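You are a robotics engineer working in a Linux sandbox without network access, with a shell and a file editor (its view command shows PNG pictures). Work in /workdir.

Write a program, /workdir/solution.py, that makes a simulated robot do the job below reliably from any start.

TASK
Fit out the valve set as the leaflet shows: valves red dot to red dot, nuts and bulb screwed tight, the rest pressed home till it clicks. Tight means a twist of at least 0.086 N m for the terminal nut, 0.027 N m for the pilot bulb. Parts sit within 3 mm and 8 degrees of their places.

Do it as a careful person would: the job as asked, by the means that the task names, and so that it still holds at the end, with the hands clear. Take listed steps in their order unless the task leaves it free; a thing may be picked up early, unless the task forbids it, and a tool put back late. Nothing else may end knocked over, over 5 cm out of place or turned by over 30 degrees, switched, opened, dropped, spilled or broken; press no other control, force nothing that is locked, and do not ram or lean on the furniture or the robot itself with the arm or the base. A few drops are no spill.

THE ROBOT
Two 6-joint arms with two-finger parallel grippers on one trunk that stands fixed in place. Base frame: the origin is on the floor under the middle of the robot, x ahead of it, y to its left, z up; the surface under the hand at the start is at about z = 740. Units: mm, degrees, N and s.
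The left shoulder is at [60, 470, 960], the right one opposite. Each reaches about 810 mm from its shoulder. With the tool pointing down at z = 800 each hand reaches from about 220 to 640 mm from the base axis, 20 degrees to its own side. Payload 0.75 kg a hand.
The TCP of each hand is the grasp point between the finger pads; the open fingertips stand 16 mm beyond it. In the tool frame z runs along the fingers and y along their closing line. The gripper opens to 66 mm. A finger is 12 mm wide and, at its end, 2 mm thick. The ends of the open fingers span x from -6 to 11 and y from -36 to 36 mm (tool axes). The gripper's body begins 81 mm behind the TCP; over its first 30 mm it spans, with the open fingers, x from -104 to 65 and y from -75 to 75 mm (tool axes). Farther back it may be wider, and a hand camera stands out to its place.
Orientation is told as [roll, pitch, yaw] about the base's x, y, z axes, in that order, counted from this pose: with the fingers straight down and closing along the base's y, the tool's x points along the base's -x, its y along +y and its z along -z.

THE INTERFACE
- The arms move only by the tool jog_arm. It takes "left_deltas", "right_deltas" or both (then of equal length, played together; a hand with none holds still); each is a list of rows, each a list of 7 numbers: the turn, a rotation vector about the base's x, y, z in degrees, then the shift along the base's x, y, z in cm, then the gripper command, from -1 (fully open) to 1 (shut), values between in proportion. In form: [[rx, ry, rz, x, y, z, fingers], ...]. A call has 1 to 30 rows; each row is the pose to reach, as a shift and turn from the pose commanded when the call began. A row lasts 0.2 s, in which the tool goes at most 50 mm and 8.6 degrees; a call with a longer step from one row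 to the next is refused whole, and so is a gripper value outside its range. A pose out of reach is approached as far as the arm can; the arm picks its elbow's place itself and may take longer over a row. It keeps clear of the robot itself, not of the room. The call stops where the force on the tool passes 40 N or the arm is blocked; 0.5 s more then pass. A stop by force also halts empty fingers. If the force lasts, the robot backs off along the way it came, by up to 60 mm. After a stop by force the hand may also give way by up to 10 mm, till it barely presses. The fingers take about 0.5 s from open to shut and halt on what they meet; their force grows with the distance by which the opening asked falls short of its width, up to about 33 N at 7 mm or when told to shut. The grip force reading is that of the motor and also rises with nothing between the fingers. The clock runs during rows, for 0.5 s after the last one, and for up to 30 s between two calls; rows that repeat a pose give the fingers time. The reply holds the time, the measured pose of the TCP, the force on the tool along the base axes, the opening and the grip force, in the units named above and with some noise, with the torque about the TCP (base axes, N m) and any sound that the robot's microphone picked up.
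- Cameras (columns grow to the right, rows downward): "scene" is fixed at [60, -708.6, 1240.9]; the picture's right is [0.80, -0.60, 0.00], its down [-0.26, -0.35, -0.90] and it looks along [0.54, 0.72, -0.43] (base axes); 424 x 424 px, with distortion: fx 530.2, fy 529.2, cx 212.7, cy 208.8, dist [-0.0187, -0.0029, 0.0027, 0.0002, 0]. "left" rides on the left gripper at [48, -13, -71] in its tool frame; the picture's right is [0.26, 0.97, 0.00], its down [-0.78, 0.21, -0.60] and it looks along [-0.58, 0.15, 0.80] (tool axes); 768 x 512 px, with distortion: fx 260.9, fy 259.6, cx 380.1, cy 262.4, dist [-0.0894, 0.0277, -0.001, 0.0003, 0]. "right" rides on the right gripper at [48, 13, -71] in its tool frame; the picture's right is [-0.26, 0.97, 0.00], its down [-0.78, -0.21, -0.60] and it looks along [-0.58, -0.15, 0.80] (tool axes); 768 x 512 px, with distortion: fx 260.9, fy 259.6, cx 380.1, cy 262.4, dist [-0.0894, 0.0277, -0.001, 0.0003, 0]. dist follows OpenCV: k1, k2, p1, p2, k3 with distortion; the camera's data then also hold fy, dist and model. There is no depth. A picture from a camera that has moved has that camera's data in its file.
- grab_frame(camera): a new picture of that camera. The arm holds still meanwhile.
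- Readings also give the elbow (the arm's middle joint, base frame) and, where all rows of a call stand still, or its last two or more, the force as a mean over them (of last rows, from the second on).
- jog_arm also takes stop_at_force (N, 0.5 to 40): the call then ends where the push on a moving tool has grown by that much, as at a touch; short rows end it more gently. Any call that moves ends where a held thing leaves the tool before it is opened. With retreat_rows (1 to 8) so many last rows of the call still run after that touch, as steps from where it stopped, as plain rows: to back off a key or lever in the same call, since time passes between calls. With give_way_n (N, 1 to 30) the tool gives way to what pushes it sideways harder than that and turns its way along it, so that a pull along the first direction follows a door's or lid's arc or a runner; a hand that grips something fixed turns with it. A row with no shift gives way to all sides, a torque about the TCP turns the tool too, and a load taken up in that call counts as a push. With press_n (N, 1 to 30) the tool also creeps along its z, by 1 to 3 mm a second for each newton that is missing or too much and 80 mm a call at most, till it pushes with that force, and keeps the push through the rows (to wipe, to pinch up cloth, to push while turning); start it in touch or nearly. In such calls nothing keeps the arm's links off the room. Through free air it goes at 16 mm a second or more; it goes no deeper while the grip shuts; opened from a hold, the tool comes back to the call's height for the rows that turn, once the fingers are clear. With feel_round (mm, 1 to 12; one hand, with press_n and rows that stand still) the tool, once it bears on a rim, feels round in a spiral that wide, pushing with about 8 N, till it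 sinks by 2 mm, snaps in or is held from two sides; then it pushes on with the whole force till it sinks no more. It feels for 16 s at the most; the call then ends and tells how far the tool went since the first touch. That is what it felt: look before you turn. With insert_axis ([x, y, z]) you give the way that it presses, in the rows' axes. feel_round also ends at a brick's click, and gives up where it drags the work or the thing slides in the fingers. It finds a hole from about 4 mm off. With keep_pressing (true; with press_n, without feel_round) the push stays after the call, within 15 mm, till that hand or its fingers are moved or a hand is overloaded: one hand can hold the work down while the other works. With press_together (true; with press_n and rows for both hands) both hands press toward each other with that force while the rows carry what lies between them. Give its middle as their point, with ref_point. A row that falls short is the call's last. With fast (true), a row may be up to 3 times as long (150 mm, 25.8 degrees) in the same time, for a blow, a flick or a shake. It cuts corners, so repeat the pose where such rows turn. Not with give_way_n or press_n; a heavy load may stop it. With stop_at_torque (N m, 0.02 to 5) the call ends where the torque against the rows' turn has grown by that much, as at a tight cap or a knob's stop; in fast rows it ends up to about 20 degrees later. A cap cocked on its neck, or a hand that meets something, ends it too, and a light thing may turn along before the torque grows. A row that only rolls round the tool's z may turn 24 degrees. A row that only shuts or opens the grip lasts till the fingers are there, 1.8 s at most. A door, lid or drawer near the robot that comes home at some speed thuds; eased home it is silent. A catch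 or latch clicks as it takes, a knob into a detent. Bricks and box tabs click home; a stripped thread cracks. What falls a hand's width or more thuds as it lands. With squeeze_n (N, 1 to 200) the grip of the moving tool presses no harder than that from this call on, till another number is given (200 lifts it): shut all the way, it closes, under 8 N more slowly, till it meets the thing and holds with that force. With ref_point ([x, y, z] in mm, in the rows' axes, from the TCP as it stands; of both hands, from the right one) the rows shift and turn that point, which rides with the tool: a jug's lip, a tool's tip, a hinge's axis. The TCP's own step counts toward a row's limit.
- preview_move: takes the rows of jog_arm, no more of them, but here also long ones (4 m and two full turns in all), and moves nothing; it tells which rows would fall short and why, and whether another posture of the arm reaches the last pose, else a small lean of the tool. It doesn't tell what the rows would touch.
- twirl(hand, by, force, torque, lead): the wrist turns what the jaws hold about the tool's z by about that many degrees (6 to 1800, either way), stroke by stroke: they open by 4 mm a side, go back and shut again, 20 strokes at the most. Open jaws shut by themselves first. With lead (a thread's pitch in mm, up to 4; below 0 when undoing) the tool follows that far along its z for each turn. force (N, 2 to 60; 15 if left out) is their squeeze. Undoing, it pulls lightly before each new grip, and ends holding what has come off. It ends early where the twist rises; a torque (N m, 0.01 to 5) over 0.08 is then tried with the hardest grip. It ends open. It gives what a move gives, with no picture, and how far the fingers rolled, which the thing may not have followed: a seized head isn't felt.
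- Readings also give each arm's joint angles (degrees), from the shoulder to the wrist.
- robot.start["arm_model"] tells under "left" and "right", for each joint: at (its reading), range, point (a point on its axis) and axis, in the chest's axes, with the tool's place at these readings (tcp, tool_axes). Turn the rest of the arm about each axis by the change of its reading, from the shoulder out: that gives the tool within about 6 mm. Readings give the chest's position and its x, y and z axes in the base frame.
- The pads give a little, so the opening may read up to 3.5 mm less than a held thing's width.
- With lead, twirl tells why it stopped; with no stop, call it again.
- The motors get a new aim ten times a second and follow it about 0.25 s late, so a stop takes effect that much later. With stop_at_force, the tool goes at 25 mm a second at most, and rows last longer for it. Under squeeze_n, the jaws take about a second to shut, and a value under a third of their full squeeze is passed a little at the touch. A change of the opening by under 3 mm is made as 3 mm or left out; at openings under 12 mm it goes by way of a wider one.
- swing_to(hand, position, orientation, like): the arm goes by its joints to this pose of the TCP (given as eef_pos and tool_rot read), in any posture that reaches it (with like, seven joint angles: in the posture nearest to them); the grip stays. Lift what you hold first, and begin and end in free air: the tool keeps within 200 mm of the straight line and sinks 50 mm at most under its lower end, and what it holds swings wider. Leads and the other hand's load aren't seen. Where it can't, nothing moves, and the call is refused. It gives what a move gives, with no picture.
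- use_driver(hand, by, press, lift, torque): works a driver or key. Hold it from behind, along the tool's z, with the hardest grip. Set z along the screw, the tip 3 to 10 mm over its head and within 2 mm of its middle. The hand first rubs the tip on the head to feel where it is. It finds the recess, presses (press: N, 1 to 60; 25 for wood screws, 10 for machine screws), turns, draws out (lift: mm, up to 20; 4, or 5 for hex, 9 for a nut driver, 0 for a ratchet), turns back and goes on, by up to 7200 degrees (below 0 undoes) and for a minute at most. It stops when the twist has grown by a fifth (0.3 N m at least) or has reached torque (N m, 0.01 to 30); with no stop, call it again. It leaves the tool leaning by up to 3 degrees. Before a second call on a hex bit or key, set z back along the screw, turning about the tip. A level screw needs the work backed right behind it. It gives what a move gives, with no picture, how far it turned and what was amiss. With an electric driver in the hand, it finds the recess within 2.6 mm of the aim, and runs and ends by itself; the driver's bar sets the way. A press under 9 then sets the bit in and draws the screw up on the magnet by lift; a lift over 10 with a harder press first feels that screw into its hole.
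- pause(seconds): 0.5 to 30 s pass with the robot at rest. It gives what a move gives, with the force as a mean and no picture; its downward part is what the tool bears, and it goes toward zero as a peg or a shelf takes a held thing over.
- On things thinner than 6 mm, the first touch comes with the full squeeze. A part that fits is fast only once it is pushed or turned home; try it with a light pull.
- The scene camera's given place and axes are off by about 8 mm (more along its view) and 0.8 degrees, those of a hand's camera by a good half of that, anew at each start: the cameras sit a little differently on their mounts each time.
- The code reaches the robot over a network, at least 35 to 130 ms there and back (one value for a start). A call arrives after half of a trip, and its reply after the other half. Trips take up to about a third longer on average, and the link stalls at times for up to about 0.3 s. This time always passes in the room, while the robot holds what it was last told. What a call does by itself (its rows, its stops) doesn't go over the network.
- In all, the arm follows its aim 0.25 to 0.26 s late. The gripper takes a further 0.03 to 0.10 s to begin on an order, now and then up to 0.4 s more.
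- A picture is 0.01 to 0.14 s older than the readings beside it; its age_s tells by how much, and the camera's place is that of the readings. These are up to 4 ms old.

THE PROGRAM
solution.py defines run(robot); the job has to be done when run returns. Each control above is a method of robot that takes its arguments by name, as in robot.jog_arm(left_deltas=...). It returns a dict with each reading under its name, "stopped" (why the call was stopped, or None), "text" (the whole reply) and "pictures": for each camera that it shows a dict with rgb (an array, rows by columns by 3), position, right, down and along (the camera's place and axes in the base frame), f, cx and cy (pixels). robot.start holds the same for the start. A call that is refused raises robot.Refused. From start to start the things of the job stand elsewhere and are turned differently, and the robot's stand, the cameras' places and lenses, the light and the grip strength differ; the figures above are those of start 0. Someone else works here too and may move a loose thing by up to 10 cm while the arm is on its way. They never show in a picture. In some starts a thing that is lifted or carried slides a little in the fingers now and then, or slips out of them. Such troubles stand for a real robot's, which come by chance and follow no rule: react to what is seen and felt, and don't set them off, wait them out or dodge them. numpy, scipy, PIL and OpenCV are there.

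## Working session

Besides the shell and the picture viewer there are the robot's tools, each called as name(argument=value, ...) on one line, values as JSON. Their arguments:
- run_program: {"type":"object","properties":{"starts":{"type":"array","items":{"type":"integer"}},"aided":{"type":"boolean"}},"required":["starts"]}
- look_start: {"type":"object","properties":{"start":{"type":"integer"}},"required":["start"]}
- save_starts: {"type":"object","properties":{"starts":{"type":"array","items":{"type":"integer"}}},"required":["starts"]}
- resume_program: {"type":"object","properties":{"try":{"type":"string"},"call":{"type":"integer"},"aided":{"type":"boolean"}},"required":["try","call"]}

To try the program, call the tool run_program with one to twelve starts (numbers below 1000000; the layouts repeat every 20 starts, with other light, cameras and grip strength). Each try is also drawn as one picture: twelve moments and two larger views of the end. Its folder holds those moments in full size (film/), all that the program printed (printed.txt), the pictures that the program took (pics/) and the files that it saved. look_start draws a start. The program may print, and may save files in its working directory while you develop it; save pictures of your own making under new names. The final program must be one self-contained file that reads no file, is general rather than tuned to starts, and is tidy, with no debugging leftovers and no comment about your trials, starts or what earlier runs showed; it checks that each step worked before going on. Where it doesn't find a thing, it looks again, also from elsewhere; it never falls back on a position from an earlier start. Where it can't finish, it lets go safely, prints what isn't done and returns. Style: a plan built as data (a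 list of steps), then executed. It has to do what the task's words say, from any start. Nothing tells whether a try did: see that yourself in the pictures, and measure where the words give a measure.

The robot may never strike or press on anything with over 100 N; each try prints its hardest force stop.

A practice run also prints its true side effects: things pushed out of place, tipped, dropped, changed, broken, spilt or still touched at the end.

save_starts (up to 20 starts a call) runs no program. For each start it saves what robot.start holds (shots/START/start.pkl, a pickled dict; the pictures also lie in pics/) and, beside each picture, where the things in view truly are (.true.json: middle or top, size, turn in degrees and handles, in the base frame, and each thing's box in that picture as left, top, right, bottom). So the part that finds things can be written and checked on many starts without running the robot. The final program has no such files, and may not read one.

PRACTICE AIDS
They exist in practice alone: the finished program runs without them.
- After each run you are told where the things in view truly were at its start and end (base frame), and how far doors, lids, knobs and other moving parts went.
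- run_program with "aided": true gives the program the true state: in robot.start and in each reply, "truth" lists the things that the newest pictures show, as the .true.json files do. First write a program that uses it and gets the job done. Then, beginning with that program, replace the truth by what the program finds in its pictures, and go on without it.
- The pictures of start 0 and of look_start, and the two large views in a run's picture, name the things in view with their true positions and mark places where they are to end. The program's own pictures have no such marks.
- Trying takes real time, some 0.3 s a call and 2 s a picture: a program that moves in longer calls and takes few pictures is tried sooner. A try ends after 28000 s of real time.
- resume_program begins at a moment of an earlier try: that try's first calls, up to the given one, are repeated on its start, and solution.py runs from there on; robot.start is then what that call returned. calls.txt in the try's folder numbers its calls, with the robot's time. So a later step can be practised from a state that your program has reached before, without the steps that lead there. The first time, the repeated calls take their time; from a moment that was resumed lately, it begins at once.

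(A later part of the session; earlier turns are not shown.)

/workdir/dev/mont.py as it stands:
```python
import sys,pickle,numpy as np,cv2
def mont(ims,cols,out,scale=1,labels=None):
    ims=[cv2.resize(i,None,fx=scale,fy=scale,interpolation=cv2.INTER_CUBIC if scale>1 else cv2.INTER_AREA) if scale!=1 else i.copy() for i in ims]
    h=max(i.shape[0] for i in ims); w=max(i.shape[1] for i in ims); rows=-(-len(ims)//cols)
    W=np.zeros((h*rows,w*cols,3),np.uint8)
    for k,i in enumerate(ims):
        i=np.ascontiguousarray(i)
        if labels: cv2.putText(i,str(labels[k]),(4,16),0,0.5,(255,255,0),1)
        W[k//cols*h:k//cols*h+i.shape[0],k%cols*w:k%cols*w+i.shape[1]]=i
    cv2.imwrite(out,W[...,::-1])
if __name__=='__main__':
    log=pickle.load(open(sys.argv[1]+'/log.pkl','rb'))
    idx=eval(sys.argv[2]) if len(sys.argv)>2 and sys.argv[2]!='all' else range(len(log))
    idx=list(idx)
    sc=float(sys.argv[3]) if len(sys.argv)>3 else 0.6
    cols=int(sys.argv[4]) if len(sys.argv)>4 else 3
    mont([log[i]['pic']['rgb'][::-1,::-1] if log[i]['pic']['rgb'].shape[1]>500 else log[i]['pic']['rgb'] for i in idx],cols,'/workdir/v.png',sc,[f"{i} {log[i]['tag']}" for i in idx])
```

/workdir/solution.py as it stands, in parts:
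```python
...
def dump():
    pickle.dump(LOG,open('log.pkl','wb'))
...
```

View /workdir/v2.png

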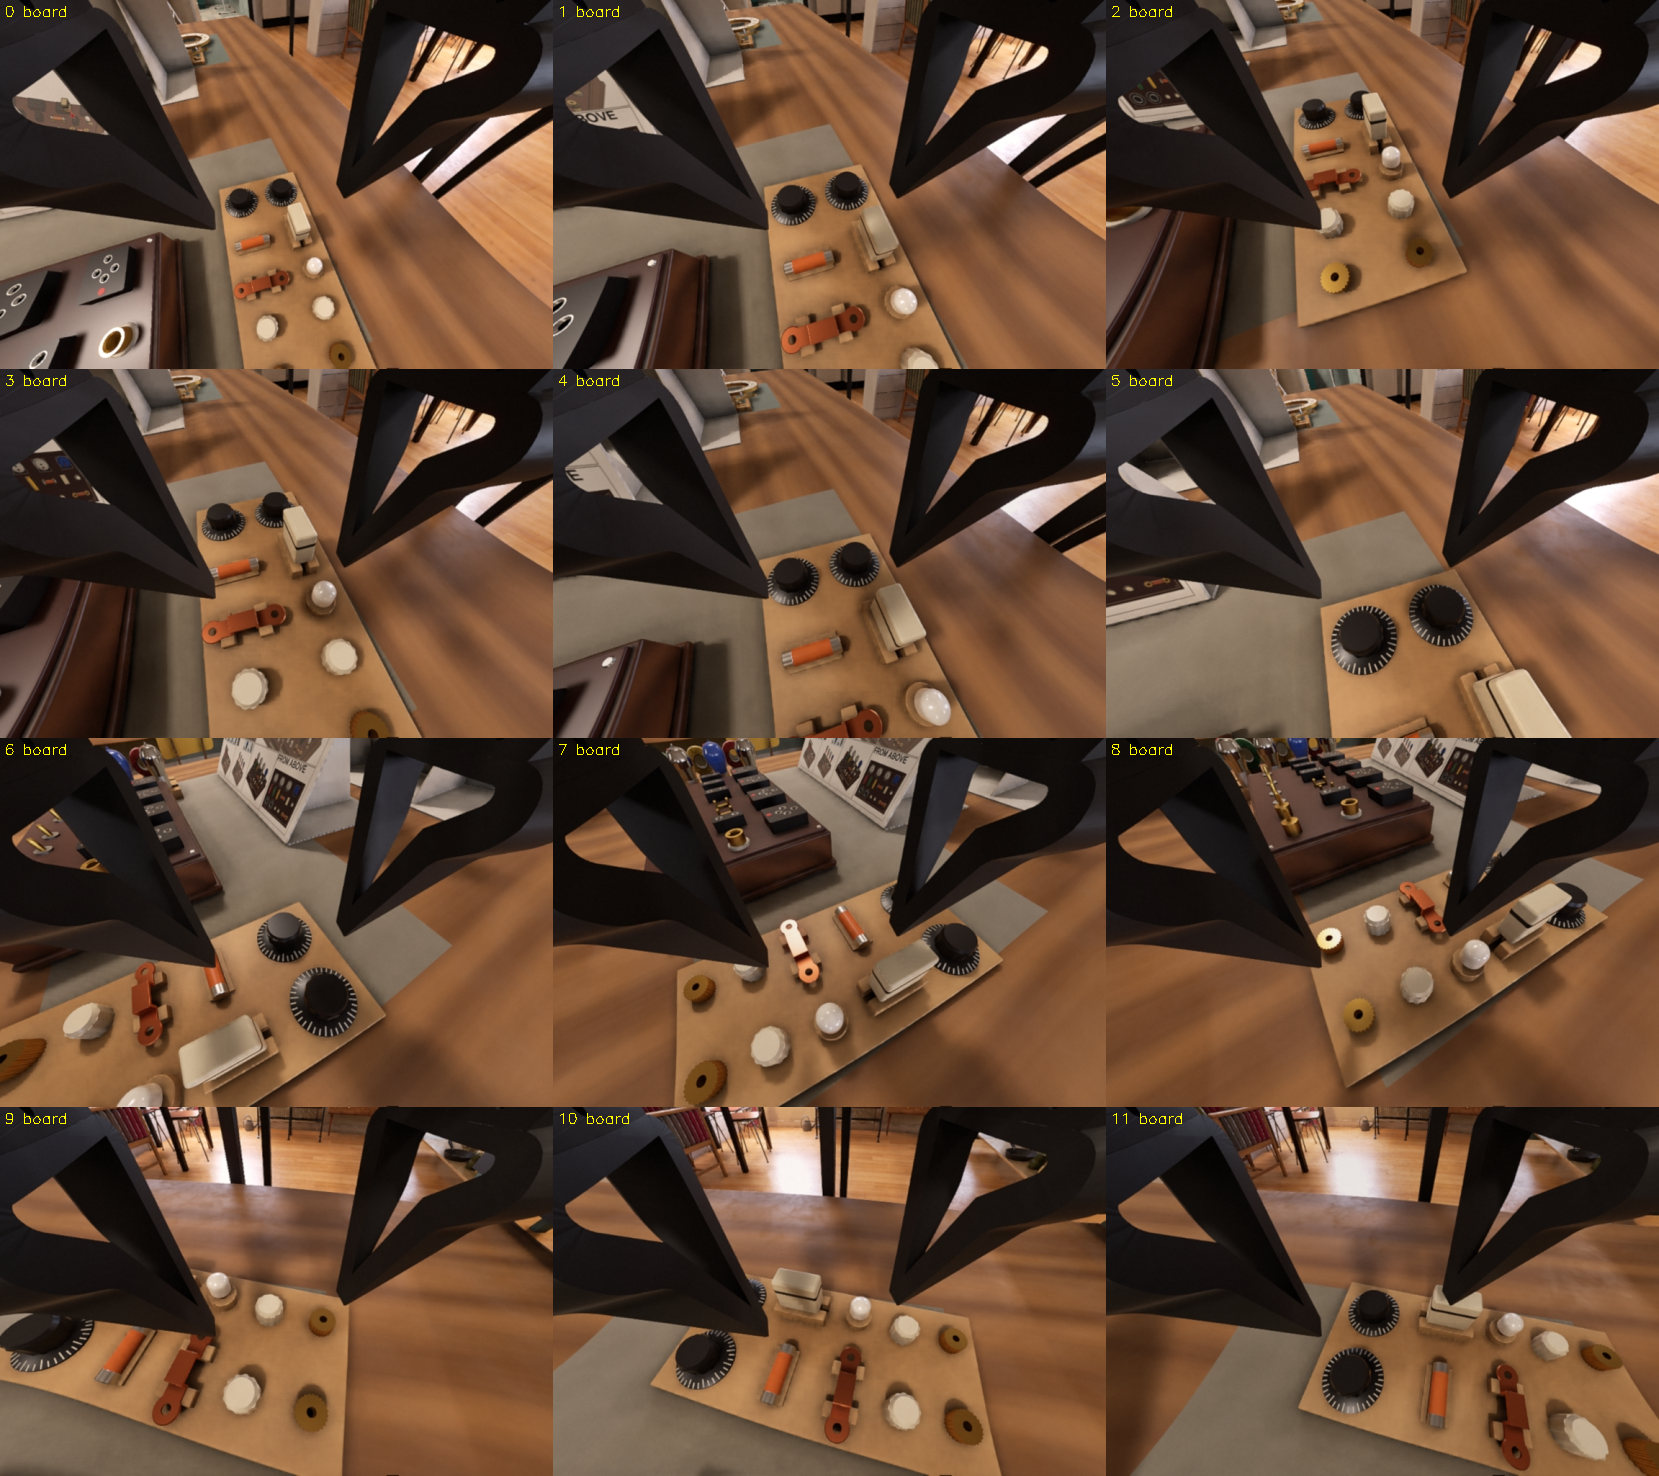

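View /workdir/v.png

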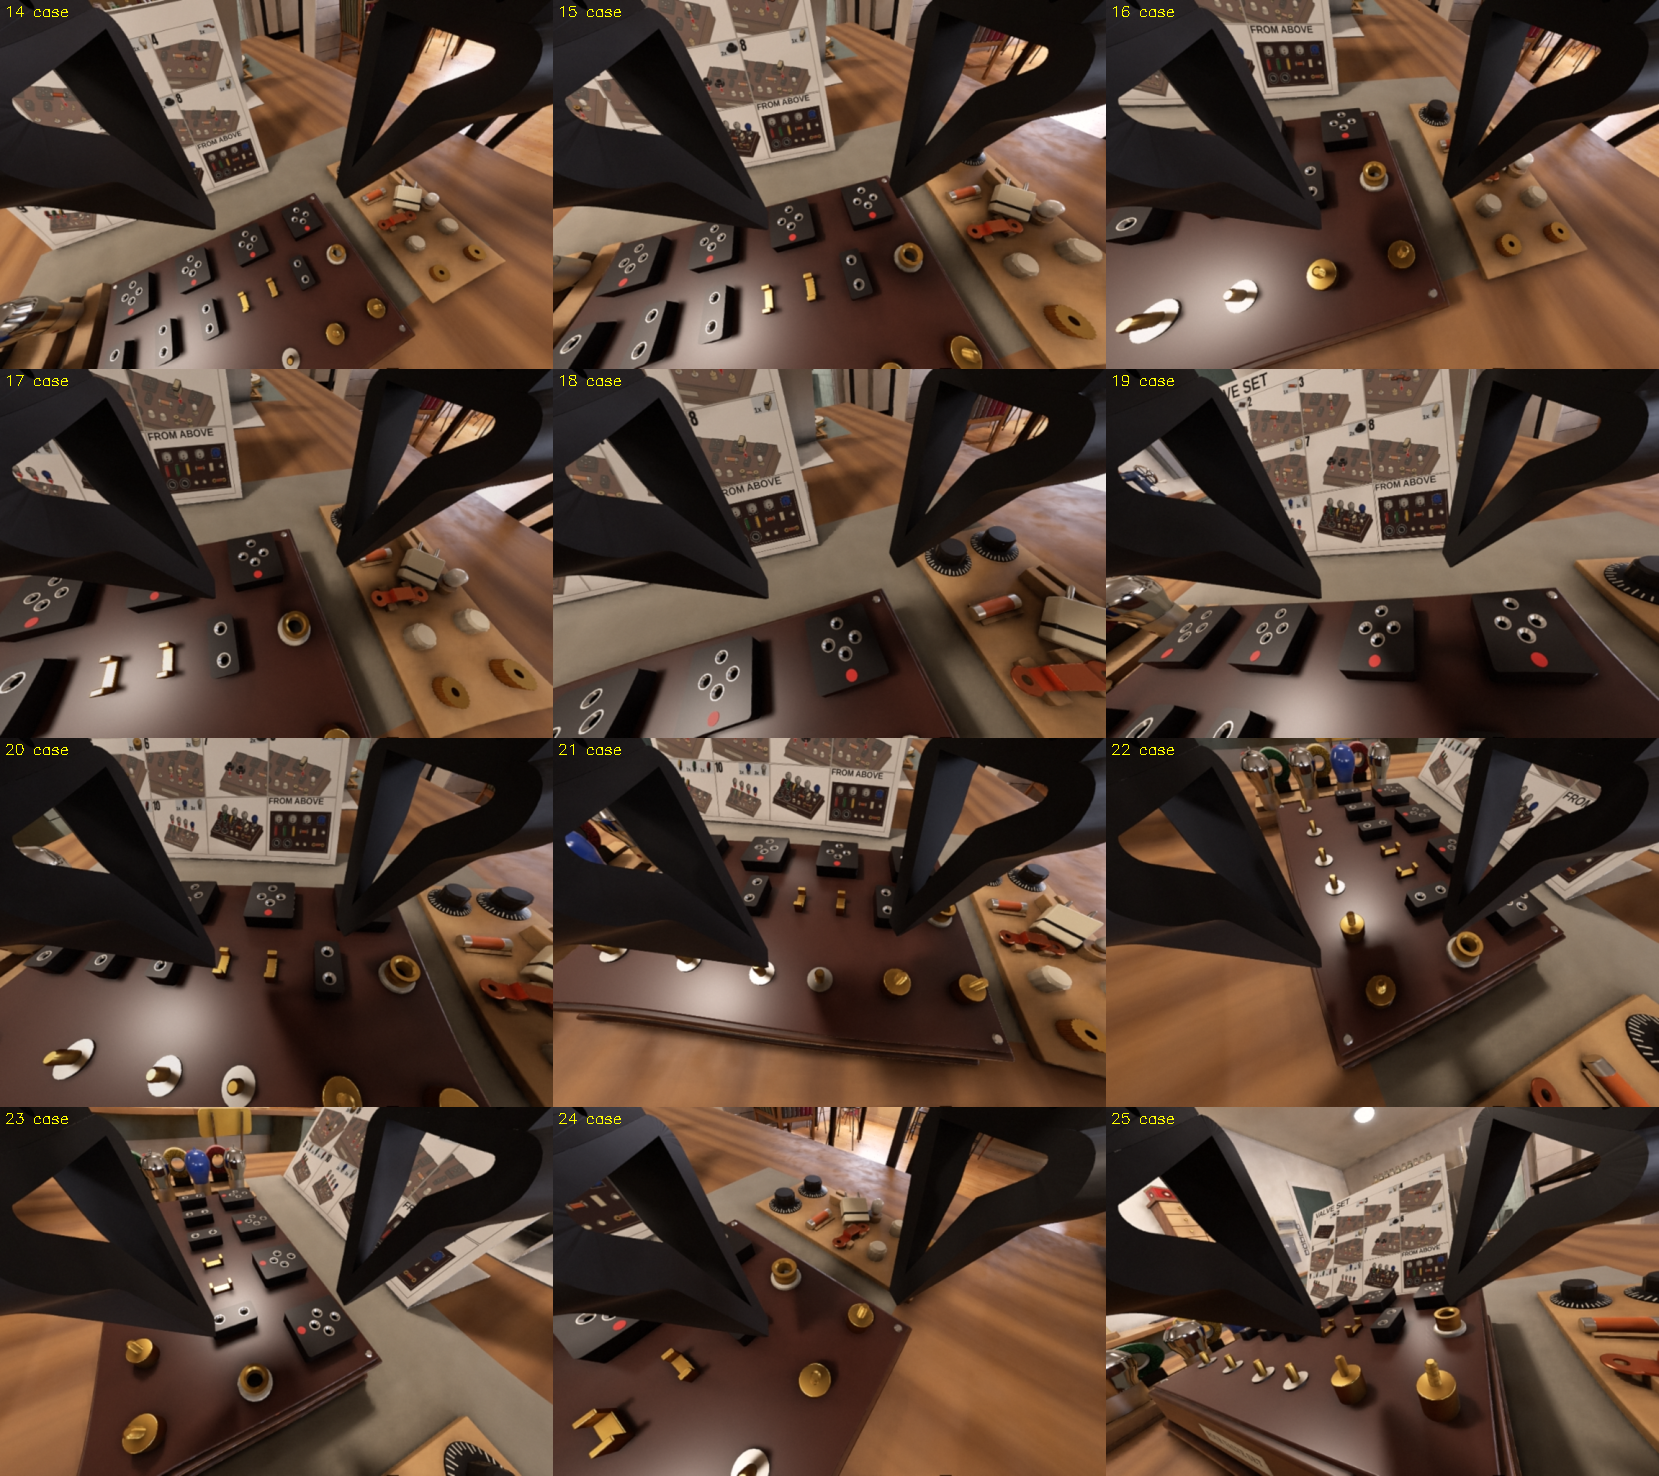

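```bash
cd /workdir; python3 dev/mont.py runs/005_start14 "[42,43,44,45,46,47,48,49,50,51,12,13]" 0.72 3; cp v.png v2.png; python3 dev/mont.py runs/005_start14 "[27,29,30,31,32,57]" 0.72 3
```

```text
(no output)
```

View /workdir/v2.png

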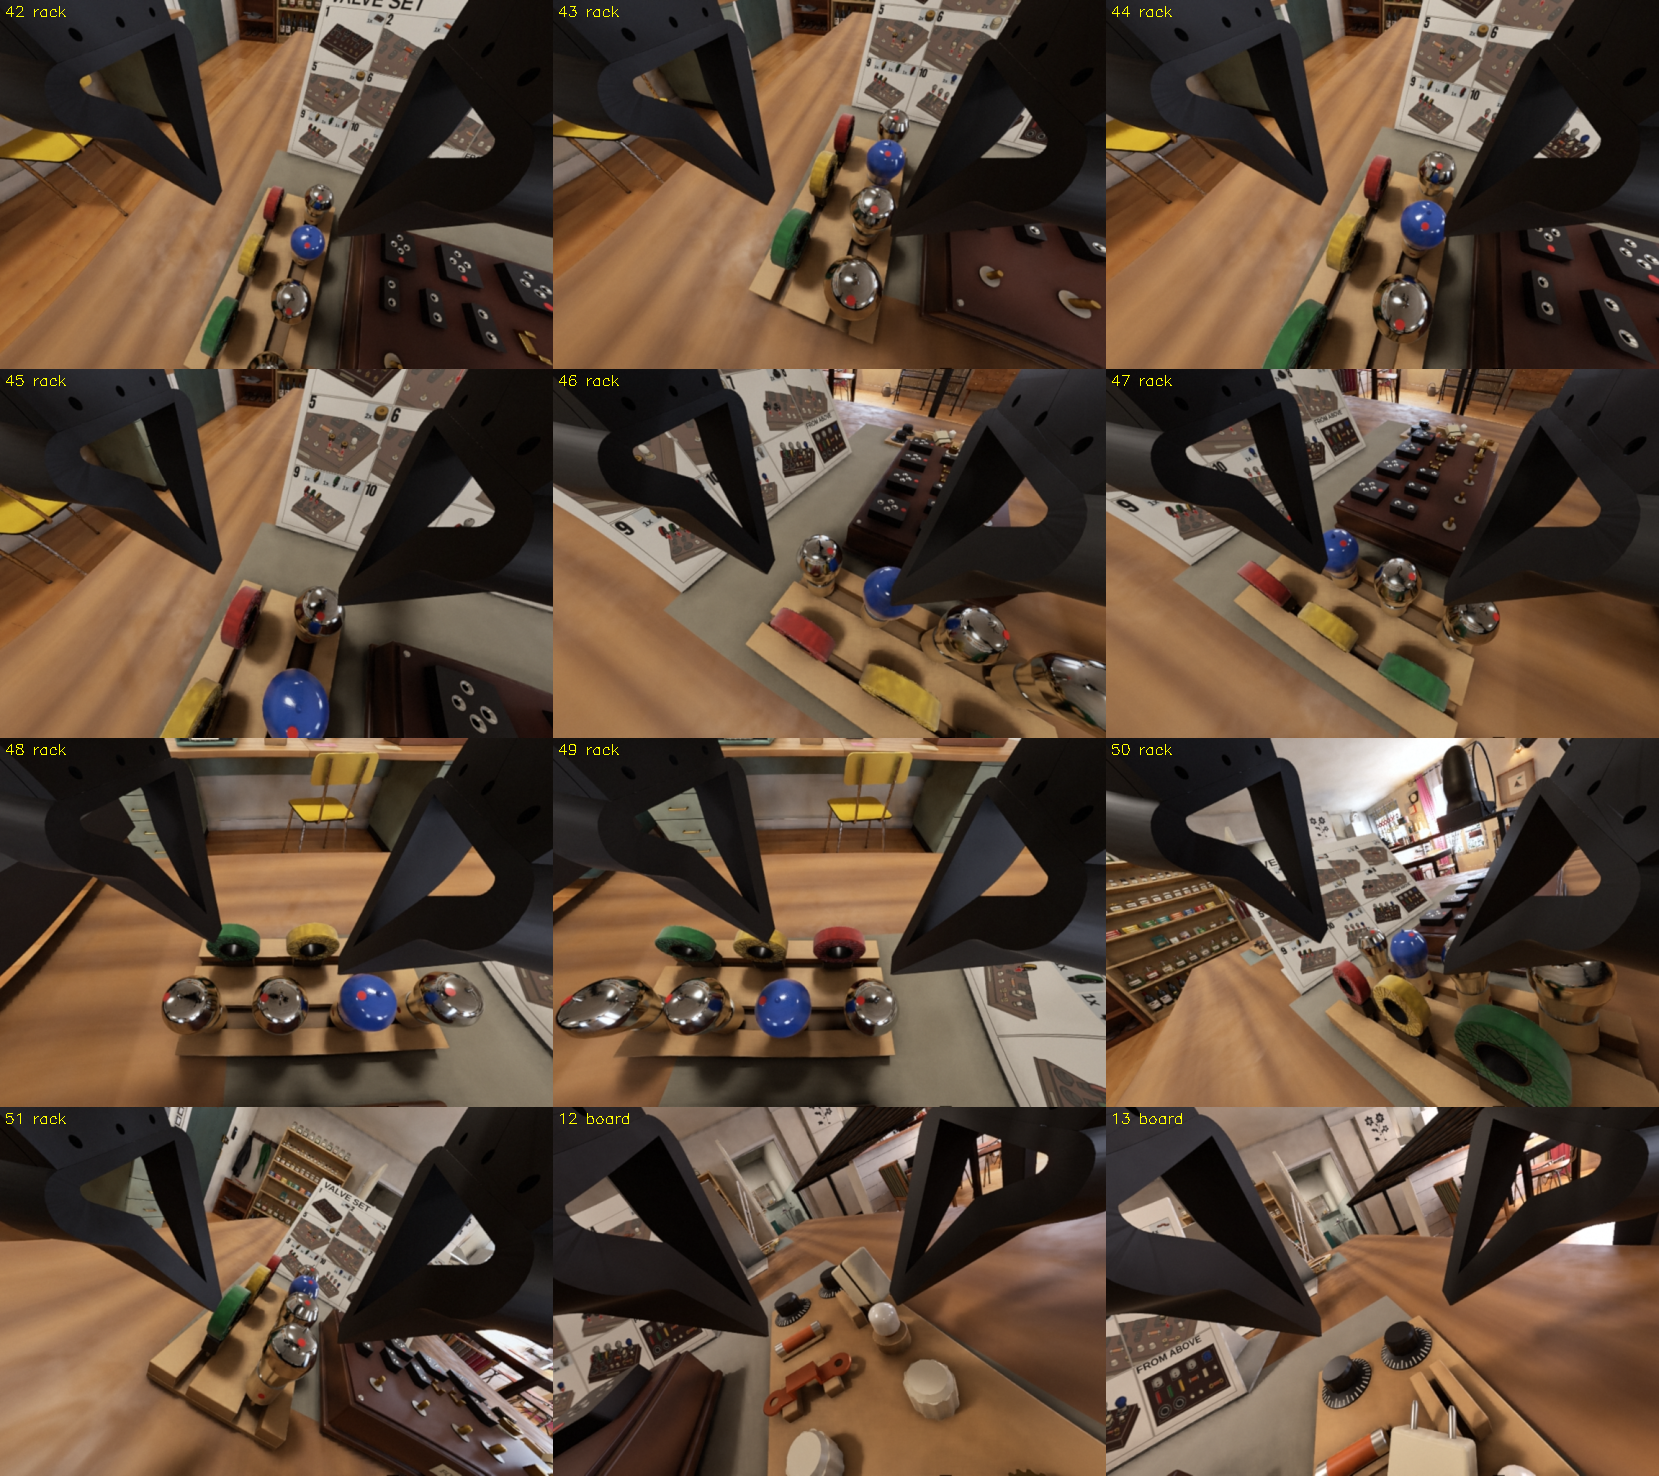

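View /workdir/v.png

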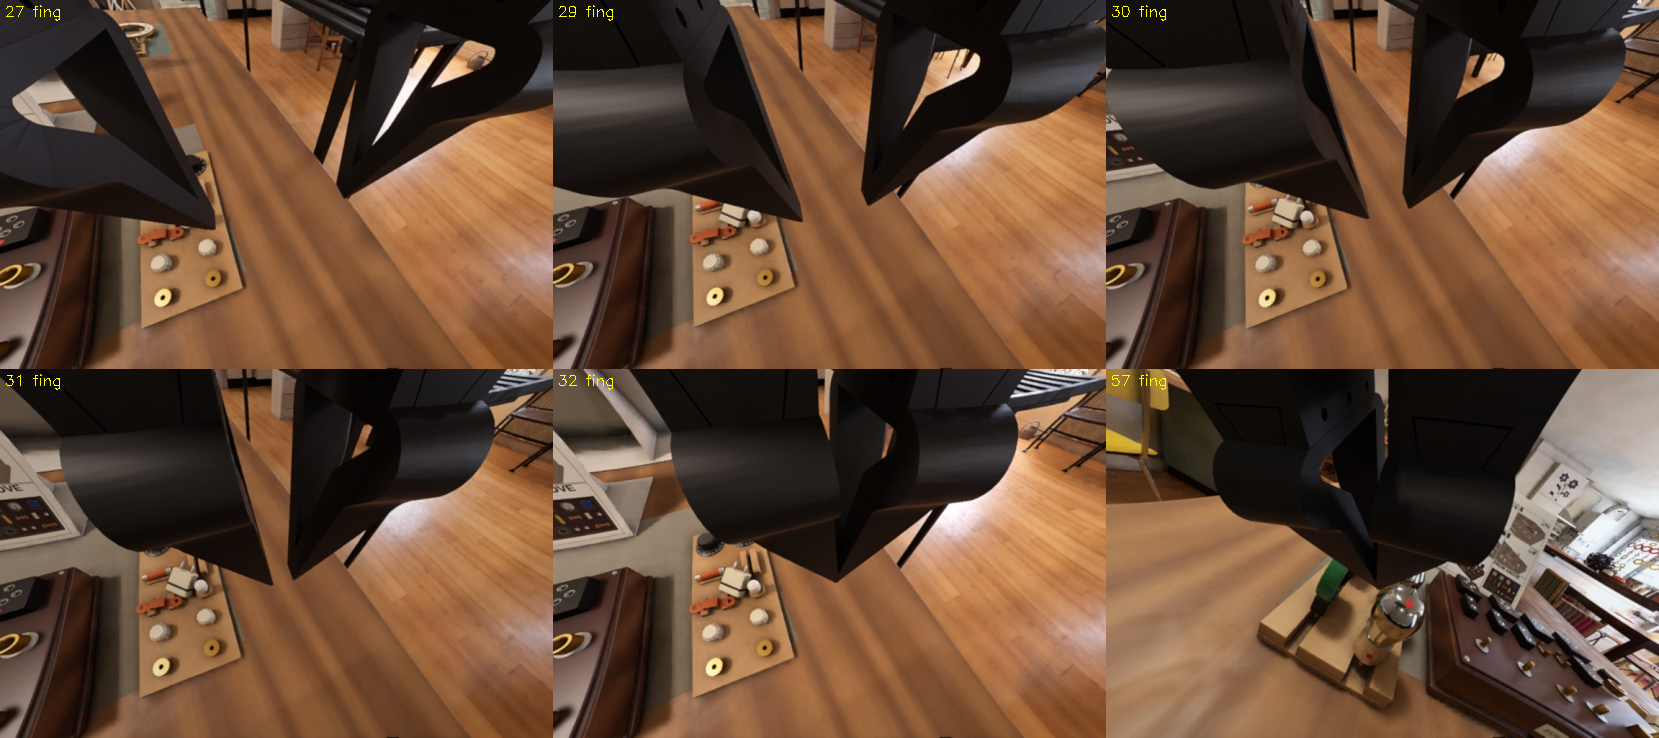

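```bash
cd /workdir && cat > dev/kin.py <<'E'
import numpy as np
from scipy.spatial.transform import Rotation as Rot
np.set_printoptions(precision=2,suppress=True,linewidth=200)
DOWN=np.diag([-1.,1,-1])
def rpy2R(r): return Rot.from_euler('xyz',r,degrees=True).as_matrix()@DOWN
def Rz(a):
    c,s=np.cos(np.radians(a)),np.sin(np.radians(a)); return np.array([[c,-s,0],[s,c,0],[0,0,1.]])
def Ry(a):
    c,s=np.cos(np.radians(a)),np.sin(np.radians(a)); return np.array([[c,0,s],[0,1.,0],[-s,0,c]])
def Rx(a):
    c,s=np.cos(np.radians(a)),np.sin(np.radians(a)); return np.array([[1.,0,0],[0,c,-s],[0,s,c]])
SH={'left':np.array([60,470,960.]),'right':np.array([60,-470,960.])}
SG={'left':np.array([-1,1,1,-1,1,-1.]),'right':np.ones(6)}
L1=np.hypot(59.55,300); A1=np.degrees(np.arctan2(59.55,300)); L2=300.; L3=199.75
def q6(r,side): return np.array(r[side+'_joint angles'])[[0,1,3,4,5,6]]*SG[side]
def fk(side,q,full=False):
    R1=Rz(q[0]); R2=R1@Ry(q[1]); e=SH[side]+R2@[59.55,0,300]
    R3=R2@Ry(q[2]); w=e+R3[:,2]*L2; R4=R3@Rz(q[3]); R5=R4@Ry(q[4]); R=R5@Rz(q[5])
    p=w+R[:,2]*L3
    if not full: return p,R
    ax=np.array([R1[:,2],R1[:,1],R1[:,1],R3[:,2],R4[:,1],R[:,2]]); o=np.array([SH[side],SH[side],e,w,w,w])
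    return p,R,ax,o
def ik(side,p,R,near):
    w=p-L3*R[:,2]-SH[side]; d=np.linalg.norm(w)
    q1=np.degrees(np.arctan2(w[1],w[0])); phi=np.degrees(np.arctan2(np.hypot(w[0],w[1]),w[2]))
    a=np.degrees(np.arccos(np.clip((L1**2+d*d-L2**2)/(2*L1*d),-1,1))); b=np.degrees(np.arccos(np.clip((d*d-L1**2-L2**2)/(2*L1*L2),-1,1)))
    q2=phi-a-A1; q3=b+A1
    M=(Rz(q1)@Ry(q2+q3)).T@R
    q5=np.degrees(np.arccos(np.clip(M[2,2],-1,1))); q4=np.degrees(np.arctan2(M[1,2],M[0,2])); q6=np.degrees(np.arctan2(M[2,1],-M[2,0]))
    best=None
    for c in ([q4,q5,q6],[q4+180,-q5,q6+180]):
        q=np.array([q1,q2,q3]+c); q=near+(q-near+180)%360-180
        if best is None or np.abs(q-near).sum()<np.abs(best-near).sum(): best=q
    return best
E
python3 - <<'E'
import sys,pickle; sys.path.insert(0,'dev')
from kin import *
for run in ('004_start0','005_start14'):
  log=pickle.load(open(f'runs/{run}/log.pkl','rb'))
  prev=None
  for e in log[:52]:
    s=e['side']; r=e['read']; q=q6(r,s); qm=ik(s,np.array(r[s+'_eef_pos']),rpy2R(r[s+'_tool_rot']),q); qc=ik(s,*e['cmd'],q)
    print(s[0],qc.round(0),'dir',np.sign(qc-prev).astype(int) if prev is not None else '','err',qm-qc, (np.array(r[s+'_eef_pos'])-e['cmd'][0]).round(1))
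    prev=qc
E
```

```text
r [ 37.  57.  30. -37.  31.  40.] dir  err [-0.03  0.06  1.43  1.27 -0.94 -0.86] [ -1.9   2.5 -11.6]
r [ 37.  57.  30. -37.  31.  40.] dir [0 0 0 0 0 0] err [-0.03  0.06  1.43  1.27 -0.94 -0.86] [ -1.9   2.5 -11.6]
r [ 47.  63.  31. -51.  31.  57.] dir [ 1  1  1 -1 -1  1] err [-0.23 -0.49  2.34 -0.2  -1.29  0.16] [ -1.1  -1.5 -10. ]
r [ 36.  67.  30. -47.  23.  52.] dir [-1  1 -1  1 -1 -1] err [-0.4  -0.18  1.96 -0.26 -1.34  0.53] [ -0.2  -3.2 -10.8]
r [ 37.  69.  31. -31.  29.  38.] dir [ 1  1  1  1  1 -1] err [-0.53 -0.55  2.1  -0.01 -1.62  0.3 ] [ 0.9 -4.9 -5.7]
r [ 47.  66.  31. -35.  36.  44.] dir [ 1 -1 -1 -1  1  1] err [-0.27  0.91  3.59 -0.39 -2.21  0.43] [ -4.5  -5.5 -34.7]
l [-20.  42.  65.  62.  11. -65.] dir [-1 -1  1  1 -1 -1] err [ 0.52  0.03  0.67 -4.65 -0.74  4.96] [-1.1  3.3 -7.2]
l [-28.  55.  41.  39.  21. -42.] dir [-1  1 -1 -1  1  1] err [ 0.24  0.35  0.46 -2.53 -0.62  2.32] [-0.5 -0.4 -8.8]
l [ -30.   51.   64.   97.   14. -103.] dir [-1 -1  1  1 -1 -1] err [ 0.58  1.72  0.03  1.75 -1.63 -1.28] [ -0.2   2.  -21.9]
l [ -22.   42.   81.  136.   15. -141.] dir [ 1 -1  1  1  1 -1] err [ 0.34  1.33  0.15  4.43 -1.24 -4.13] [ -2.3  -0.8 -18. ]
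l [ -22.   43.   84.  100.    9. -107.] dir [-1  1  1 -1 -1  1] err [ 0.64  0.06  0.51  7.19 -1.1  -7.02] [ 0.2  2.8 -2.3]
l [-31.  53.  64.  56.  15. -64.] dir [-1  1 -1 -1  1  1] err [ 0.41 -0.24  1.38 -1.71 -1.52  1.68] [-3.4  2.  -6.4]
r [23. 32. 71.  0. 78. 23.] dir  err [ 0.05 -0.43  1.    0.34 -0.05  0.07] [-4.4 -0.2 -1.3]
r [22. 43. 62.  0. 75. 22.] dir [-1  1 -1  0 -1 -1] err [ 0.17 -0.55  1.54  0.33 -0.47 -0.01] [-5.6  0.7 -2.6]
r [28. 26. 99.  0. 55. 28.] dir [ 1 -1  1  0 -1  1] err [-0.4   0.22  0.92  0.34 -0.38 -0.8 ] [-3.7 -4.2 -5.5]
r [24. 36. 81.  0. 63. 24.] dir [-1  1 -1  0  1 -1] err [ 0.09 -0.84  1.9   0.34 -0.86 -0.17] [-6.5 -0.9 -1.6]
r [21. 49. 55.  0. 76. 21.] dir [-1  1 -1  0  1 -1] err [ 0.12 -0.86  2.4   0.38 -1.14  0.02] [-6.2  0.2 -3.8]
r [19. 61. 34.  0. 81. 19.] dir [-1  1 -1  0  1 -1] err [-0.02 -1.13  3.    0.59 -1.36 -0.15] [-5.   0.2 -4.1]
r [ 20.  55.  44.   0.  81. -60.] dir [ 1 -1  1  0  1 -1] err [-0.61  2.43 -1.47  1.1   1.88  0.04] [ -4.5  -4.1 -16.6]
r [ 23.  37.  78.   0.  65. -57.] dir [ 1 -1  1  0 -1  1] err [-0.64  1.67 -0.7   1.05  1.63 -1.07] [ -4.1  -4.2 -11.1]
r [ 27.  28.  97.   0.  54. -53.] dir [ 1 -1  1  0 -1  1] err [-0.72  1.26 -0.58  1.14  1.62 -1.37] [-3.4 -4.2 -7. ]
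r [27. 28. 97.  0. 54. 87.] dir [1 0 0 0 0 1] err [ 0.12  0.18  1.11 -0.92 -0.42  0.47] [-4.8 -4.4 -6. ]
r [23. 37. 78.  0. 65. 83.] dir [-1  1 -1  0  1 -1] err [ 0.4  -0.85  1.85 -0.71 -0.66  0.62] [-6.4 -1.4 -1.3]
r [20. 55. 44.  0. 81. 80.] dir [-1  1 -1  0  1 -1] err [ 0.34 -1.48  3.38 -0.58 -1.49  0.35] [-6.5 -0.9 -2.6]
r [ 24.  22. 125.  -0.  -7.  24.] dir [ 1 -1  1 -1 -1 -1] err [  0.24   1.17  -4.79 -40.25   9.21  46.49] [ 7.3  0.1 -3.4]
r [ 19.  26. 111.   0.   3.  19.] dir [-1  1 -1  1  1 -1] err [  0.62   0.86  -4.21 -10.65   7.65  16.99] [4.9 0.5 0.8]
r [44. 50. 32.  0. 88. 44.] dir [ 1  1 -1 -1  1  1] err [ -1.66   7.6  -15.27  -0.21  12.37   4.27] [  6.9 -18.2   0.3]
r [42. 55. 34.  0. 81. 32.] dir [-1  1  1  0 -1 -1] err [ -0.93   5.24 -10.47  -0.81  10.06   5.02] [  2.2 -15.1  -1. ]
r [43. 45. 59.  0. 76. 33.] dir [ 1 -1  1  0 -1  1] err [-1.41  3.19 -3.17 -1.09  5.91  4.74] [  3.1 -20.3 -13.3]
r [39. 56. 37.  0. 85. 29.] dir [-1  1 -1  0  1 -1] err [-1.17  4.49 -8.31 -1.31  9.02  5.14] [  3.  -18.7  -2.3]
r [36. 59. 32.  0. 74. 26.] dir [-1  1 -1  0 -1 -1] err [ -0.92   5.56 -10.85  -1.48  10.22   5.54] [  1.7 -17.6  -4.1]
r [41. 58. 36.  0. 60. 11.] dir [ 1 -1  1  0 -1 -1] err [-0.77  3.83 -4.77 -2.13  6.78  6.85] [  1.4 -19.6 -22.3]
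r [46. 59. 33.  0. 78. 16.] dir [ 1  1 -1  0  1  1] err [-0.81  2.98 -3.31 -2.11  5.89  5.24] [  1.4 -21.3 -15.6]
r [50. 56. 38.  0. 82. 20.] dir [ 1 -1  1  0  1  1] err [-0.84  3.69 -4.04 -1.73  6.35  4.91] [  2.1 -20.  -16.8]
r [ 45.  45.  60.   0.  75. -45.] dir [-1 -1  1  0 -1 -1] err [ 0.25 -0.23  3.13 -4.   -0.83  7.28] [ -0.8 -16.4 -13. ]
r [ 40.  56.  38.   0.  82. -50.] dir [-1  1 -1  0  1 -1] err [-0.1  -2.69  5.72 -3.65 -2.2   6.41] [  1.  -16.9  -2.5]
r [45. 45. 60.  0. 75. 75.] dir [ 1 -1  1  0 -1  1] err [-2.4   2.7  -2.36  1.41  5.35  3.17] [  3.2 -21.4 -12.9]
r [ 45.  27. 108.  -0.   1.   0.] dir [ 0 -1  1 -1 -1 -1] err [ -0.41  -0.16   0.01 -26.97   5.2   32.48] [  0.9 -17.4  -9.2]
r [46. 40. 82.  0. 13.  0.] dir [ 1  1 -1  1  1 -1] err [-0.96 -1.2   0.99 -7.91  4.34 13.6 ] [  3.6 -23.   -3.4]
r [ 19.   4. 107.   0.  69.  19.] dir [-1 -1  1  0  1  1] err [-1.32  2.95 -3.38 -1.94  5.1   4.96] [  4.4 -14.2  -1.6]
r [ 19.   4. 107.   0.  69.  19.] dir [ 0  0  0  0 -1  0] err [-1.31  2.93 -3.37 -1.99  5.24  5.08] [  3.9 -14.4  -1.5]
r [ 19.   4. 107.   0.  69.  19.] dir [0 0 0 0 1 0] err [-1.35  2.86 -3.33 -1.9   5.45  5.  ] [  3.  -14.7  -1.2]
r [ 19.   4. 107.   0.  69.  19.] dir [ 0  0  0  0 -1  0] err [-1.39  2.82 -3.23 -2.14  5.15  4.95] [  3.8 -15.5  -1.5]
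r [ 19.   4. 107.   0.  69.  19.] dir [ 0 -1  0  0  0  0] err [-1.39  2.82 -3.23 -2.14  5.15  4.95] [  3.8 -15.5  -1.5]
r [ 19.   4. 107.   0.  69.  19.] dir [ 0  0  0  0 -1  0] err [-1.4   2.8  -3.21 -2.14  5.16  4.94] [  3.7 -15.6  -1.4]
l [-43.  48.  37.   0.  85. -43.] dir [-1  1 -1  0  1 -1] err [ 0.18 -1.06  2.5  -0.2  -0.9   0.27] [-2.3  3.7 -3. ]
l [-42.  56.  32.   0.  84. -32.] dir [ 1  1 -1  0 -1  1] err [-0.06 -1.72  3.87 -0.62 -1.49  0.01] [-6.2  1.8 -3.2]
l [-43.  43.  62.   0.  75. -33.] dir [-1 -1  1  0 -1 -1] err [ 0.47  0.43  1.33 -0.61 -0.83  0.54] [ -1.7   4.7 -10.7]
l [-39.  57.  35.   0.  87. -29.] dir [ 1  1 -1  0  1  1] err [ 0.35 -1.55  3.59 -0.69 -1.62  0.  ] [-3.4  4.2 -3. ]
l [-35.  57.  35.   0.  74. -25.] dir [ 1 -1 -1  0 -1  1] err [ 0.09 -1.07  2.96 -0.91 -0.83  0.29] [-6.3  2.  -5.5]
l [-41.  58.  35.   0.  63. -11.] dir [-1  1 -1  0 -1  1] err [ 0.41 -1.33  3.57 -1.06 -1.25  0.41] [-4.   5.4 -6.4]
l [-45.  56.  38.   0.  76. -15.] dir [-1 -1  1  0  1 -1] err [ 0.35  0.31  2.44 -0.75 -1.5   0.8 ] [ -2.7   4.4 -16.5]
l [-49.  56.  37.   0.  85. -19.] dir [-1  1 -1  0  1 -1] err [ 0.11 -0.27  3.75 -0.7  -1.93  0.6 ] [ -5.9   4.9 -16.9]
l [-44.  25. 109.  -0.   1.   0.] dir [ 1 -1  1 -1 -1  1] err [  0.12   0.39   0.24 -28.63   1.08  28.75] [-5.2  0.6 -7. ]
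l [-26.  27.  71.   0.  82. -26.] dir [ 1  1 -1  1  1 -1] err [ 0.15 -0.71  1.33 -0.5  -0.31 -0.08] [-4.3  1.6 -0.9]
l [-30.  19.  97.   0.  64. -30.] dir [-1 -1  1  0 -1 -1] err [ 0.62  0.15  0.63 -0.54 -0.13  0.67] [-1.5  4.2 -4. ]
l [-26.  32.  76.   0.  72. -26.] dir [ 1  1 -1  0  1  1] err [ 0.09 -1.04  1.78 -0.51 -0.42 -0.05] [-6.2  1.9  0.1]
l [-22.  50.  43.   0.  87. -22.] dir [ 1  1 -1  0  1  1] err [ 0.16 -1.46  3.22 -0.55 -1.23 -0.2 ] [-6.   2.1 -2.4]
l [-23.  44.  54.   0.  82.  57.] dir [-1 -1  1  0 -1  1] err [ 0.7   2.16 -1.48 -1.16  2.03  0.24] [ -2.3   3.9 -12.9]
l [-28.  25.  87.   0.  67.  52.] dir [-1 -1  1  0 -1 -1] err [ 0.84  1.27 -0.97 -1.3   2.17  1.41] [-2.2  3.9 -5.3]
l [-29.  26.  86.   0.  68. -99.] dir [-1  1 -1  0  1 -1] err [-0.08 -0.25  1.32  0.71 -0.05 -0.16] [-5.1  4.7 -4.3]
l [-24.  46.  52.   0.  83. -94.] dir [ 1  1 -1  0  1  1] err [-0.37 -1.08  2.34  0.57 -0.81 -0.45] [-5.8  0.9 -1.7]
l [-22.   8. 128.  -0.   4.  48.] dir [ 1 -1  1 -1 -1  1] err [  0.55  -0.1   -0.49 -15.54   2.68  15.97] [-3.9 -0.7 -1.7]
l [-35.   2. 142.  -0.  -5. -35.] dir [-1 -1  1 -1 -1 -1] err [  0.77  -1.14  -1.27 -88.65   5.34  89.23] [-0.1  2.9  4.1]
```

```bash
cd /workdir && cat > dev/x1.py <<'E'
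def R2rpy(R): return Rot.from_matrix(R@DOWN).as_euler('xyz',degrees=True)
def run(robot):
    side='right'; D=[]
    def rd(r):
        q=q6(r,side); return ik(side,np.array(r[side+'_eef_pos']),rpy2R(r[side+'_tool_rot']),q)
    st={}
    def rec(r,tag):
        D.append(dict(tag=tag,qc=st['q'].copy(),q=rd(r),t=r['time'],F=r[side+'_ft_force'],T=r[side+'_wrist_torque'],text=r['text']))
    def jog(q,n=1,hold=1,tag=''):
        p0,R0=fk(side,st['q']); rows=[]
        for i in range(1,n+1):
            p,R=fk(side,st['q']+(q-st['q'])*i/n)
            rows.append([float(x) for x in np.r_[Rot.from_matrix(R@R0.T).as_rotvec(degrees=True),(p-p0)/10,-1]])
        r=robot.jog_arm(right_deltas=rows+[rows[-1]]*hold); st['q']=q.copy(); rec(r,tag)
    robot.jog_arm(left_deltas=[[0,0,0,0,3*i,0,-1] for i in range(1,11)])
    for q0 in ([25,25,85,0,70,25.],[40,55,45,0,50,10.]):
        q0=np.array(q0); p,R=fk(side,q0); st['q']=q0.copy()
        r=robot.swing_to(hand=side,position=[float(x) for x in p],orientation=[float(x) for x in R2rpy(R)]); rec(r,'swing'); print(r['text'])
        for k in range(3): rec(robot.pause(seconds=2),'pause')
        for j in range(6):
            for d in [.3]*6+[-.3]*12+[.3]*6:
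                q=st['q'].copy(); q[j]+=d*(1 if j<3 else 1.5); jog(q,tag=f'j{j}')
        for k in range(3): rec(robot.pause(seconds=3),'pause')
    pickle.dump(D,open('D.pkl','wb'))
E
(echo "import pickle"; cat dev/kin.py dev/x1.py) > solution.py
```

```text
(no output)
```

run_program(starts=[14])

```text
start 14: the program ran to its end; ended at 318 s after 303 calls; force stops 0; side effects: none; picture: runs/006_start14/film.png
truly, at the start (base frame, mm): valve set case middle [495.0, 4.0, 777.0], turned -91.0 degrees; copper strap middle [500.0, -240.0, 760.0], turned -94.0 degrees; silvered valve middle [462.0, 229.0, 791.0], turned -93.0 degrees; silvered valve middle [590.0, 223.0, 791.0], turned -93.0 degrees; silvered valve middle [398.0, 232.0, 791.0], turned -93.0 degrees; blue valve middle [526.0, 226.0, 791.0], turned -93.0 degrees; red coil middle [572.0, 282.0, 787.0], turned -93.0 degrees; green coil middle [422.0, 289.0, 787.0], turned -93.0 degrees; yellow coil middle [497.0, 286.0, 787.0], turned -93.0 degrees; plug-in condenser middle [546.0, -301.0, 773.0], turned -94.0 degrees; resistor cartridge middle [549.0, -243.0, 754.0], turned -94.0 degrees; tuning wheel middle [614.0, -243.0, 758.0], turned -94.0 degrees; tuning wheel middle [610.0, -303.0, 758.0], turned -94.0 degrees; small knob middle [460.0, -233.0, 756.0], turned -94.0 degrees; small knob middle [456.0, -293.0, 756.0], turned -94.0 degrees; terminal nut middle [419.0, -230.0, 753.0], turned -94.0 degrees
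truly, at the end (base frame, mm): valve set case middle [495.0, 4.0, 777.0], turned -91.0 degrees; copper strap middle [500.0, -240.0, 760.0], turned -94.0 degrees; silvered valve middle [462.0, 229.0, 791.0], turned -93.0 degrees; silvered valve middle [590.0, 223.0, 791.0], turned -93.0 degrees; silvered valve middle [398.0, 232.0, 791.0], turned -93.0 degrees; blue valve middle [526.0, 226.0, 791.0], turned -93.0 degrees; red coil middle [572.0, 282.0, 787.0], turned -93.0 degrees; green coil middle [422.0, 289.0, 787.0], turned -93.0 degrees; yellow coil middle [497.0, 286.0, 787.0], turned -93.0 degrees; plug-in condenser middle [546.0, -301.0, 773.0], turned -94.0 degrees; resistor cartridge middle [549.0, -243.0, 754.0], turned -94.0 degrees; tuning wheel middle [614.0, -243.0, 758.0], turned -94.0 degrees; tuning wheel middle [610.0, -303.0, 758.0], turned -94.0 degrees; small knob middle [460.0, -233.0, 756.0], turned -94.0 degrees; small knob middle [456.0, -293.0, 756.0], turned -94.0 degrees; terminal nut middle [419.0, -230.0, 753.0], turned -94.0 degrees
time: 4.0
left_eef_pos: [276.1, 389.1, 1090.7]
left_tool_rot: [0.3, 0.6, -0.1]
left_ft_force: [2.7, -2.8, 3.0]
left_wrist_torque: [0.0, -0.06, 0.04]
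left_grip_width: 66.0
left_grasp_force: 0.0
left_joint angles: [20.5, -23.5, 0.0, 107.5, 0.0, 96.7, 20.4]
left_elbow: [-1.1, 493.0, 1259.0]
right_eef_pos: [477.6, -275.8, 901.1]
right_tool_rot: [-0.2, 0.6, -0.2]
right_ft_force: [-0.1, 0.5, 2.0]
right_wrist_torque: [-0.06, 0.04, -0.06]
right_grip_width: 66.0
right_grasp_force: 0.1
right_joint angles: [24.9, 25.3, 0.0, 85.2, 0.1, 70.2, 25.0]
right_elbow: [224.9, -393.2, 1205.9]
chest position: [0.1, -0.0, 959.9]
chest axes: [[1.0, 0.0, 0.0], [0.0, 1.0, 0.0], [0.0, 0.0, 1.0]]
time: 161.6
left_eef_pos: [274.9, 391.1, 1090.3]
left_tool_rot: [0.3, 0.7, 0.0]
left_ft_force: [0.4, 0.6, 0.5]
left_wrist_torque: [-0.02, -0.01, 0.0]
left_grip_width: 66.0
left_grasp_force: 0.0
left_joint angles: [20.2, -23.9, 0.0, 107.8, -0.1, 96.8, 20.1]
left_elbow: [-3.0, 492.9, 1258.1]
right_eef_pos: [572.3, -40.1, 843.1]
right_tool_rot: [5.5, -27.5, 28.4]
right_ft_force: [-6.8, -7.0, 0.3]
right_wrist_torque: [0.06, 0.08, -0.05]
right_grip_width: 66.0
right_grasp_force: 0.1
right_joint angles: [39.9, 55.7, 0.0, 46.0, 0.2, 50.4, 10.1]
right_elbow: [276.0, -288.9, 1080.0]
chest position: [0.1, -0.0, 959.9]
chest axes: [[1.0, 0.0, 0.0], [0.0, 1.0, 0.0], [0.0, 0.0, 1.0]]
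```

```bash
cd /workdir; cat > dev/plot.py <<'E'
import numpy as np, cv2
COL=[(200,0,0),(0,140,0),(0,0,220),(200,130,0),(150,0,170),(0,160,170),(0,0,0)]
def plot(series,w=560,h=260,title='',dots=True):
    im=np.full((h,w,3),255,np.uint8)
    xs=np.concatenate([np.asarray(s[0],float) for s in series]); ys=np.concatenate([np.asarray(s[1],float) for s in series])
    x0,x1,y0,y1=xs.min(),xs.max()+1e-9,ys.min(),ys.max()+1e-9
    f=lambda x,y:np.c_[45+(np.asarray(x,float)-x0)/(x1-x0)*(w-55),h-20-(np.asarray(y,float)-y0)/(y1-y0)*(h-40)].astype(np.int32)
    for v in np.linspace(y0,y1,5):
        p=f([x0,x1],[v,v]); cv2.line(im,tuple(p[0]),tuple(p[1]),(220,220,220)); cv2.putText(im,f'{v:.3g}',(1,p[0][1]+4),0,.35,(0,0,0))
    if y0<0<y1: p=f([x0,x1],[0,0]); cv2.line(im,tuple(p[0]),tuple(p[1]),(120,120,120))
    for v in np.linspace(x0,x1,6):
        p=f([v],[y0]); cv2.putText(im,f'{v:.3g}',(p[0][0]-12,h-5),0,.35,(0,0,0))
    for k,s in enumerate(series):
        P=f(s[0],s[1])
        if dots!='only': cv2.polylines(im,[P],False,COL[k%7],1,cv2.LINE_AA)
        if dots:
            for p in P: cv2.circle(im,tuple(p),2,COL[k%7],-1)
    cv2.putText(im,title,(50,13),0,.45,(0,0,0)); return im
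E
python3 - <<'E'
import sys,pickle; sys.path.insert(0,'dev')
from kin import *; from plot import *; from mont import mont
D=pickle.load(open('runs/006_start14/D.pkl','rb'))
n=len(D)//2; ims=[]
for h in (D[:n],D[n:]):
    for d in h:
        if d['tag'][0]!='j': print(d['tag'],d['t'],d['q']-d['qc'],d['F'],d['T'])
    for j in range(6):
        s=[d for d in h if d['tag']==f'j{j}']; x=range(len(s)); q0=h[0]['qc']
        ims.append(plot([(x,[d['q'][k]-q0[k] for d in s]) for k in range(6)]+[(x,[d['qc'][j]-q0[j] for d in s])],title=f'j{j}'))
mont(ims,3,'v.png')
E
```

```text
swing 4.0 [-0.09  0.23  0.28  0.08  0.11  0.08] [-0.1, 0.5, 2.0] [-0.06, 0.04, -0.06]
pause 6.6 [-0.11  0.4   0.32  0.12 -0.   -0.05] [-0.2, -0.6, 1.2] [-0.01, 0.06, -0.08]
pause 9.1 [-0.07  0.42  0.39  0.03 -0.05  0.02] [-0.9, 0.6, 2.3] [-0.03, 0.03, -0.1]
pause 11.7 [-0.06  0.45  0.39  0.07  0.01  0.01] [0.9, 0.1, 1.4] [-0.07, 0.03, -0.05]
pause 153.0 [ 0.01  0.91  0.46 -0.1   0.1  -0.17] [0.4, 0.1, 0.7] [0.01, 0.05, 0.06]
pause 156.5 [ 0.01  0.9   0.5  -0.1   0.07 -0.16] [1.6, 0.1, 0.0] [-0.01, 0.05, 0.06]
pause 160.1 [ 0.06  0.92  0.49 -0.19  0.11 -0.09] [1.0, -0.2, -0.2] [0.01, 0.08, 0.07]
swing 161.6 [-0.03  0.62  1.07  0.13  0.31  0.17] [-6.8, -7.0, 0.3] [0.06, 0.08, -0.05]
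pause 164.2 [-0.04  0.8   0.65  0.09  0.35  0.16] [-6.9, -6.0, 0.6] [0.04, 0.06, -0.08]
pause 166.7 [-0.03  0.86  0.52  0.08  0.42  0.18] [-5.9, -5.4, 1.1] [0.04, 0.03, -0.08]
pause 169.3 [-0.03  0.91  0.43  0.08  0.46  0.18] [-5.1, -3.5, -0.1] [0.05, 0.06, -0.05]
pause 310.9 [ 0.01  1.19  0.71 -0.09 -0.03 -0.2 ] [3.0, 2.4, -0.3] [-0.04, 0.08, 0.07]
pause 314.5 [ 0.02  1.14  0.86 -0.09 -0.12 -0.2 ] [2.3, 2.4, 0.5] [-0.06, 0.07, 0.04]
pause 318.1 [ 0.03  1.12  0.91 -0.1  -0.16 -0.19] [1.1, 1.8, -0.5] [-0.06, 0.06, 0.04]
```

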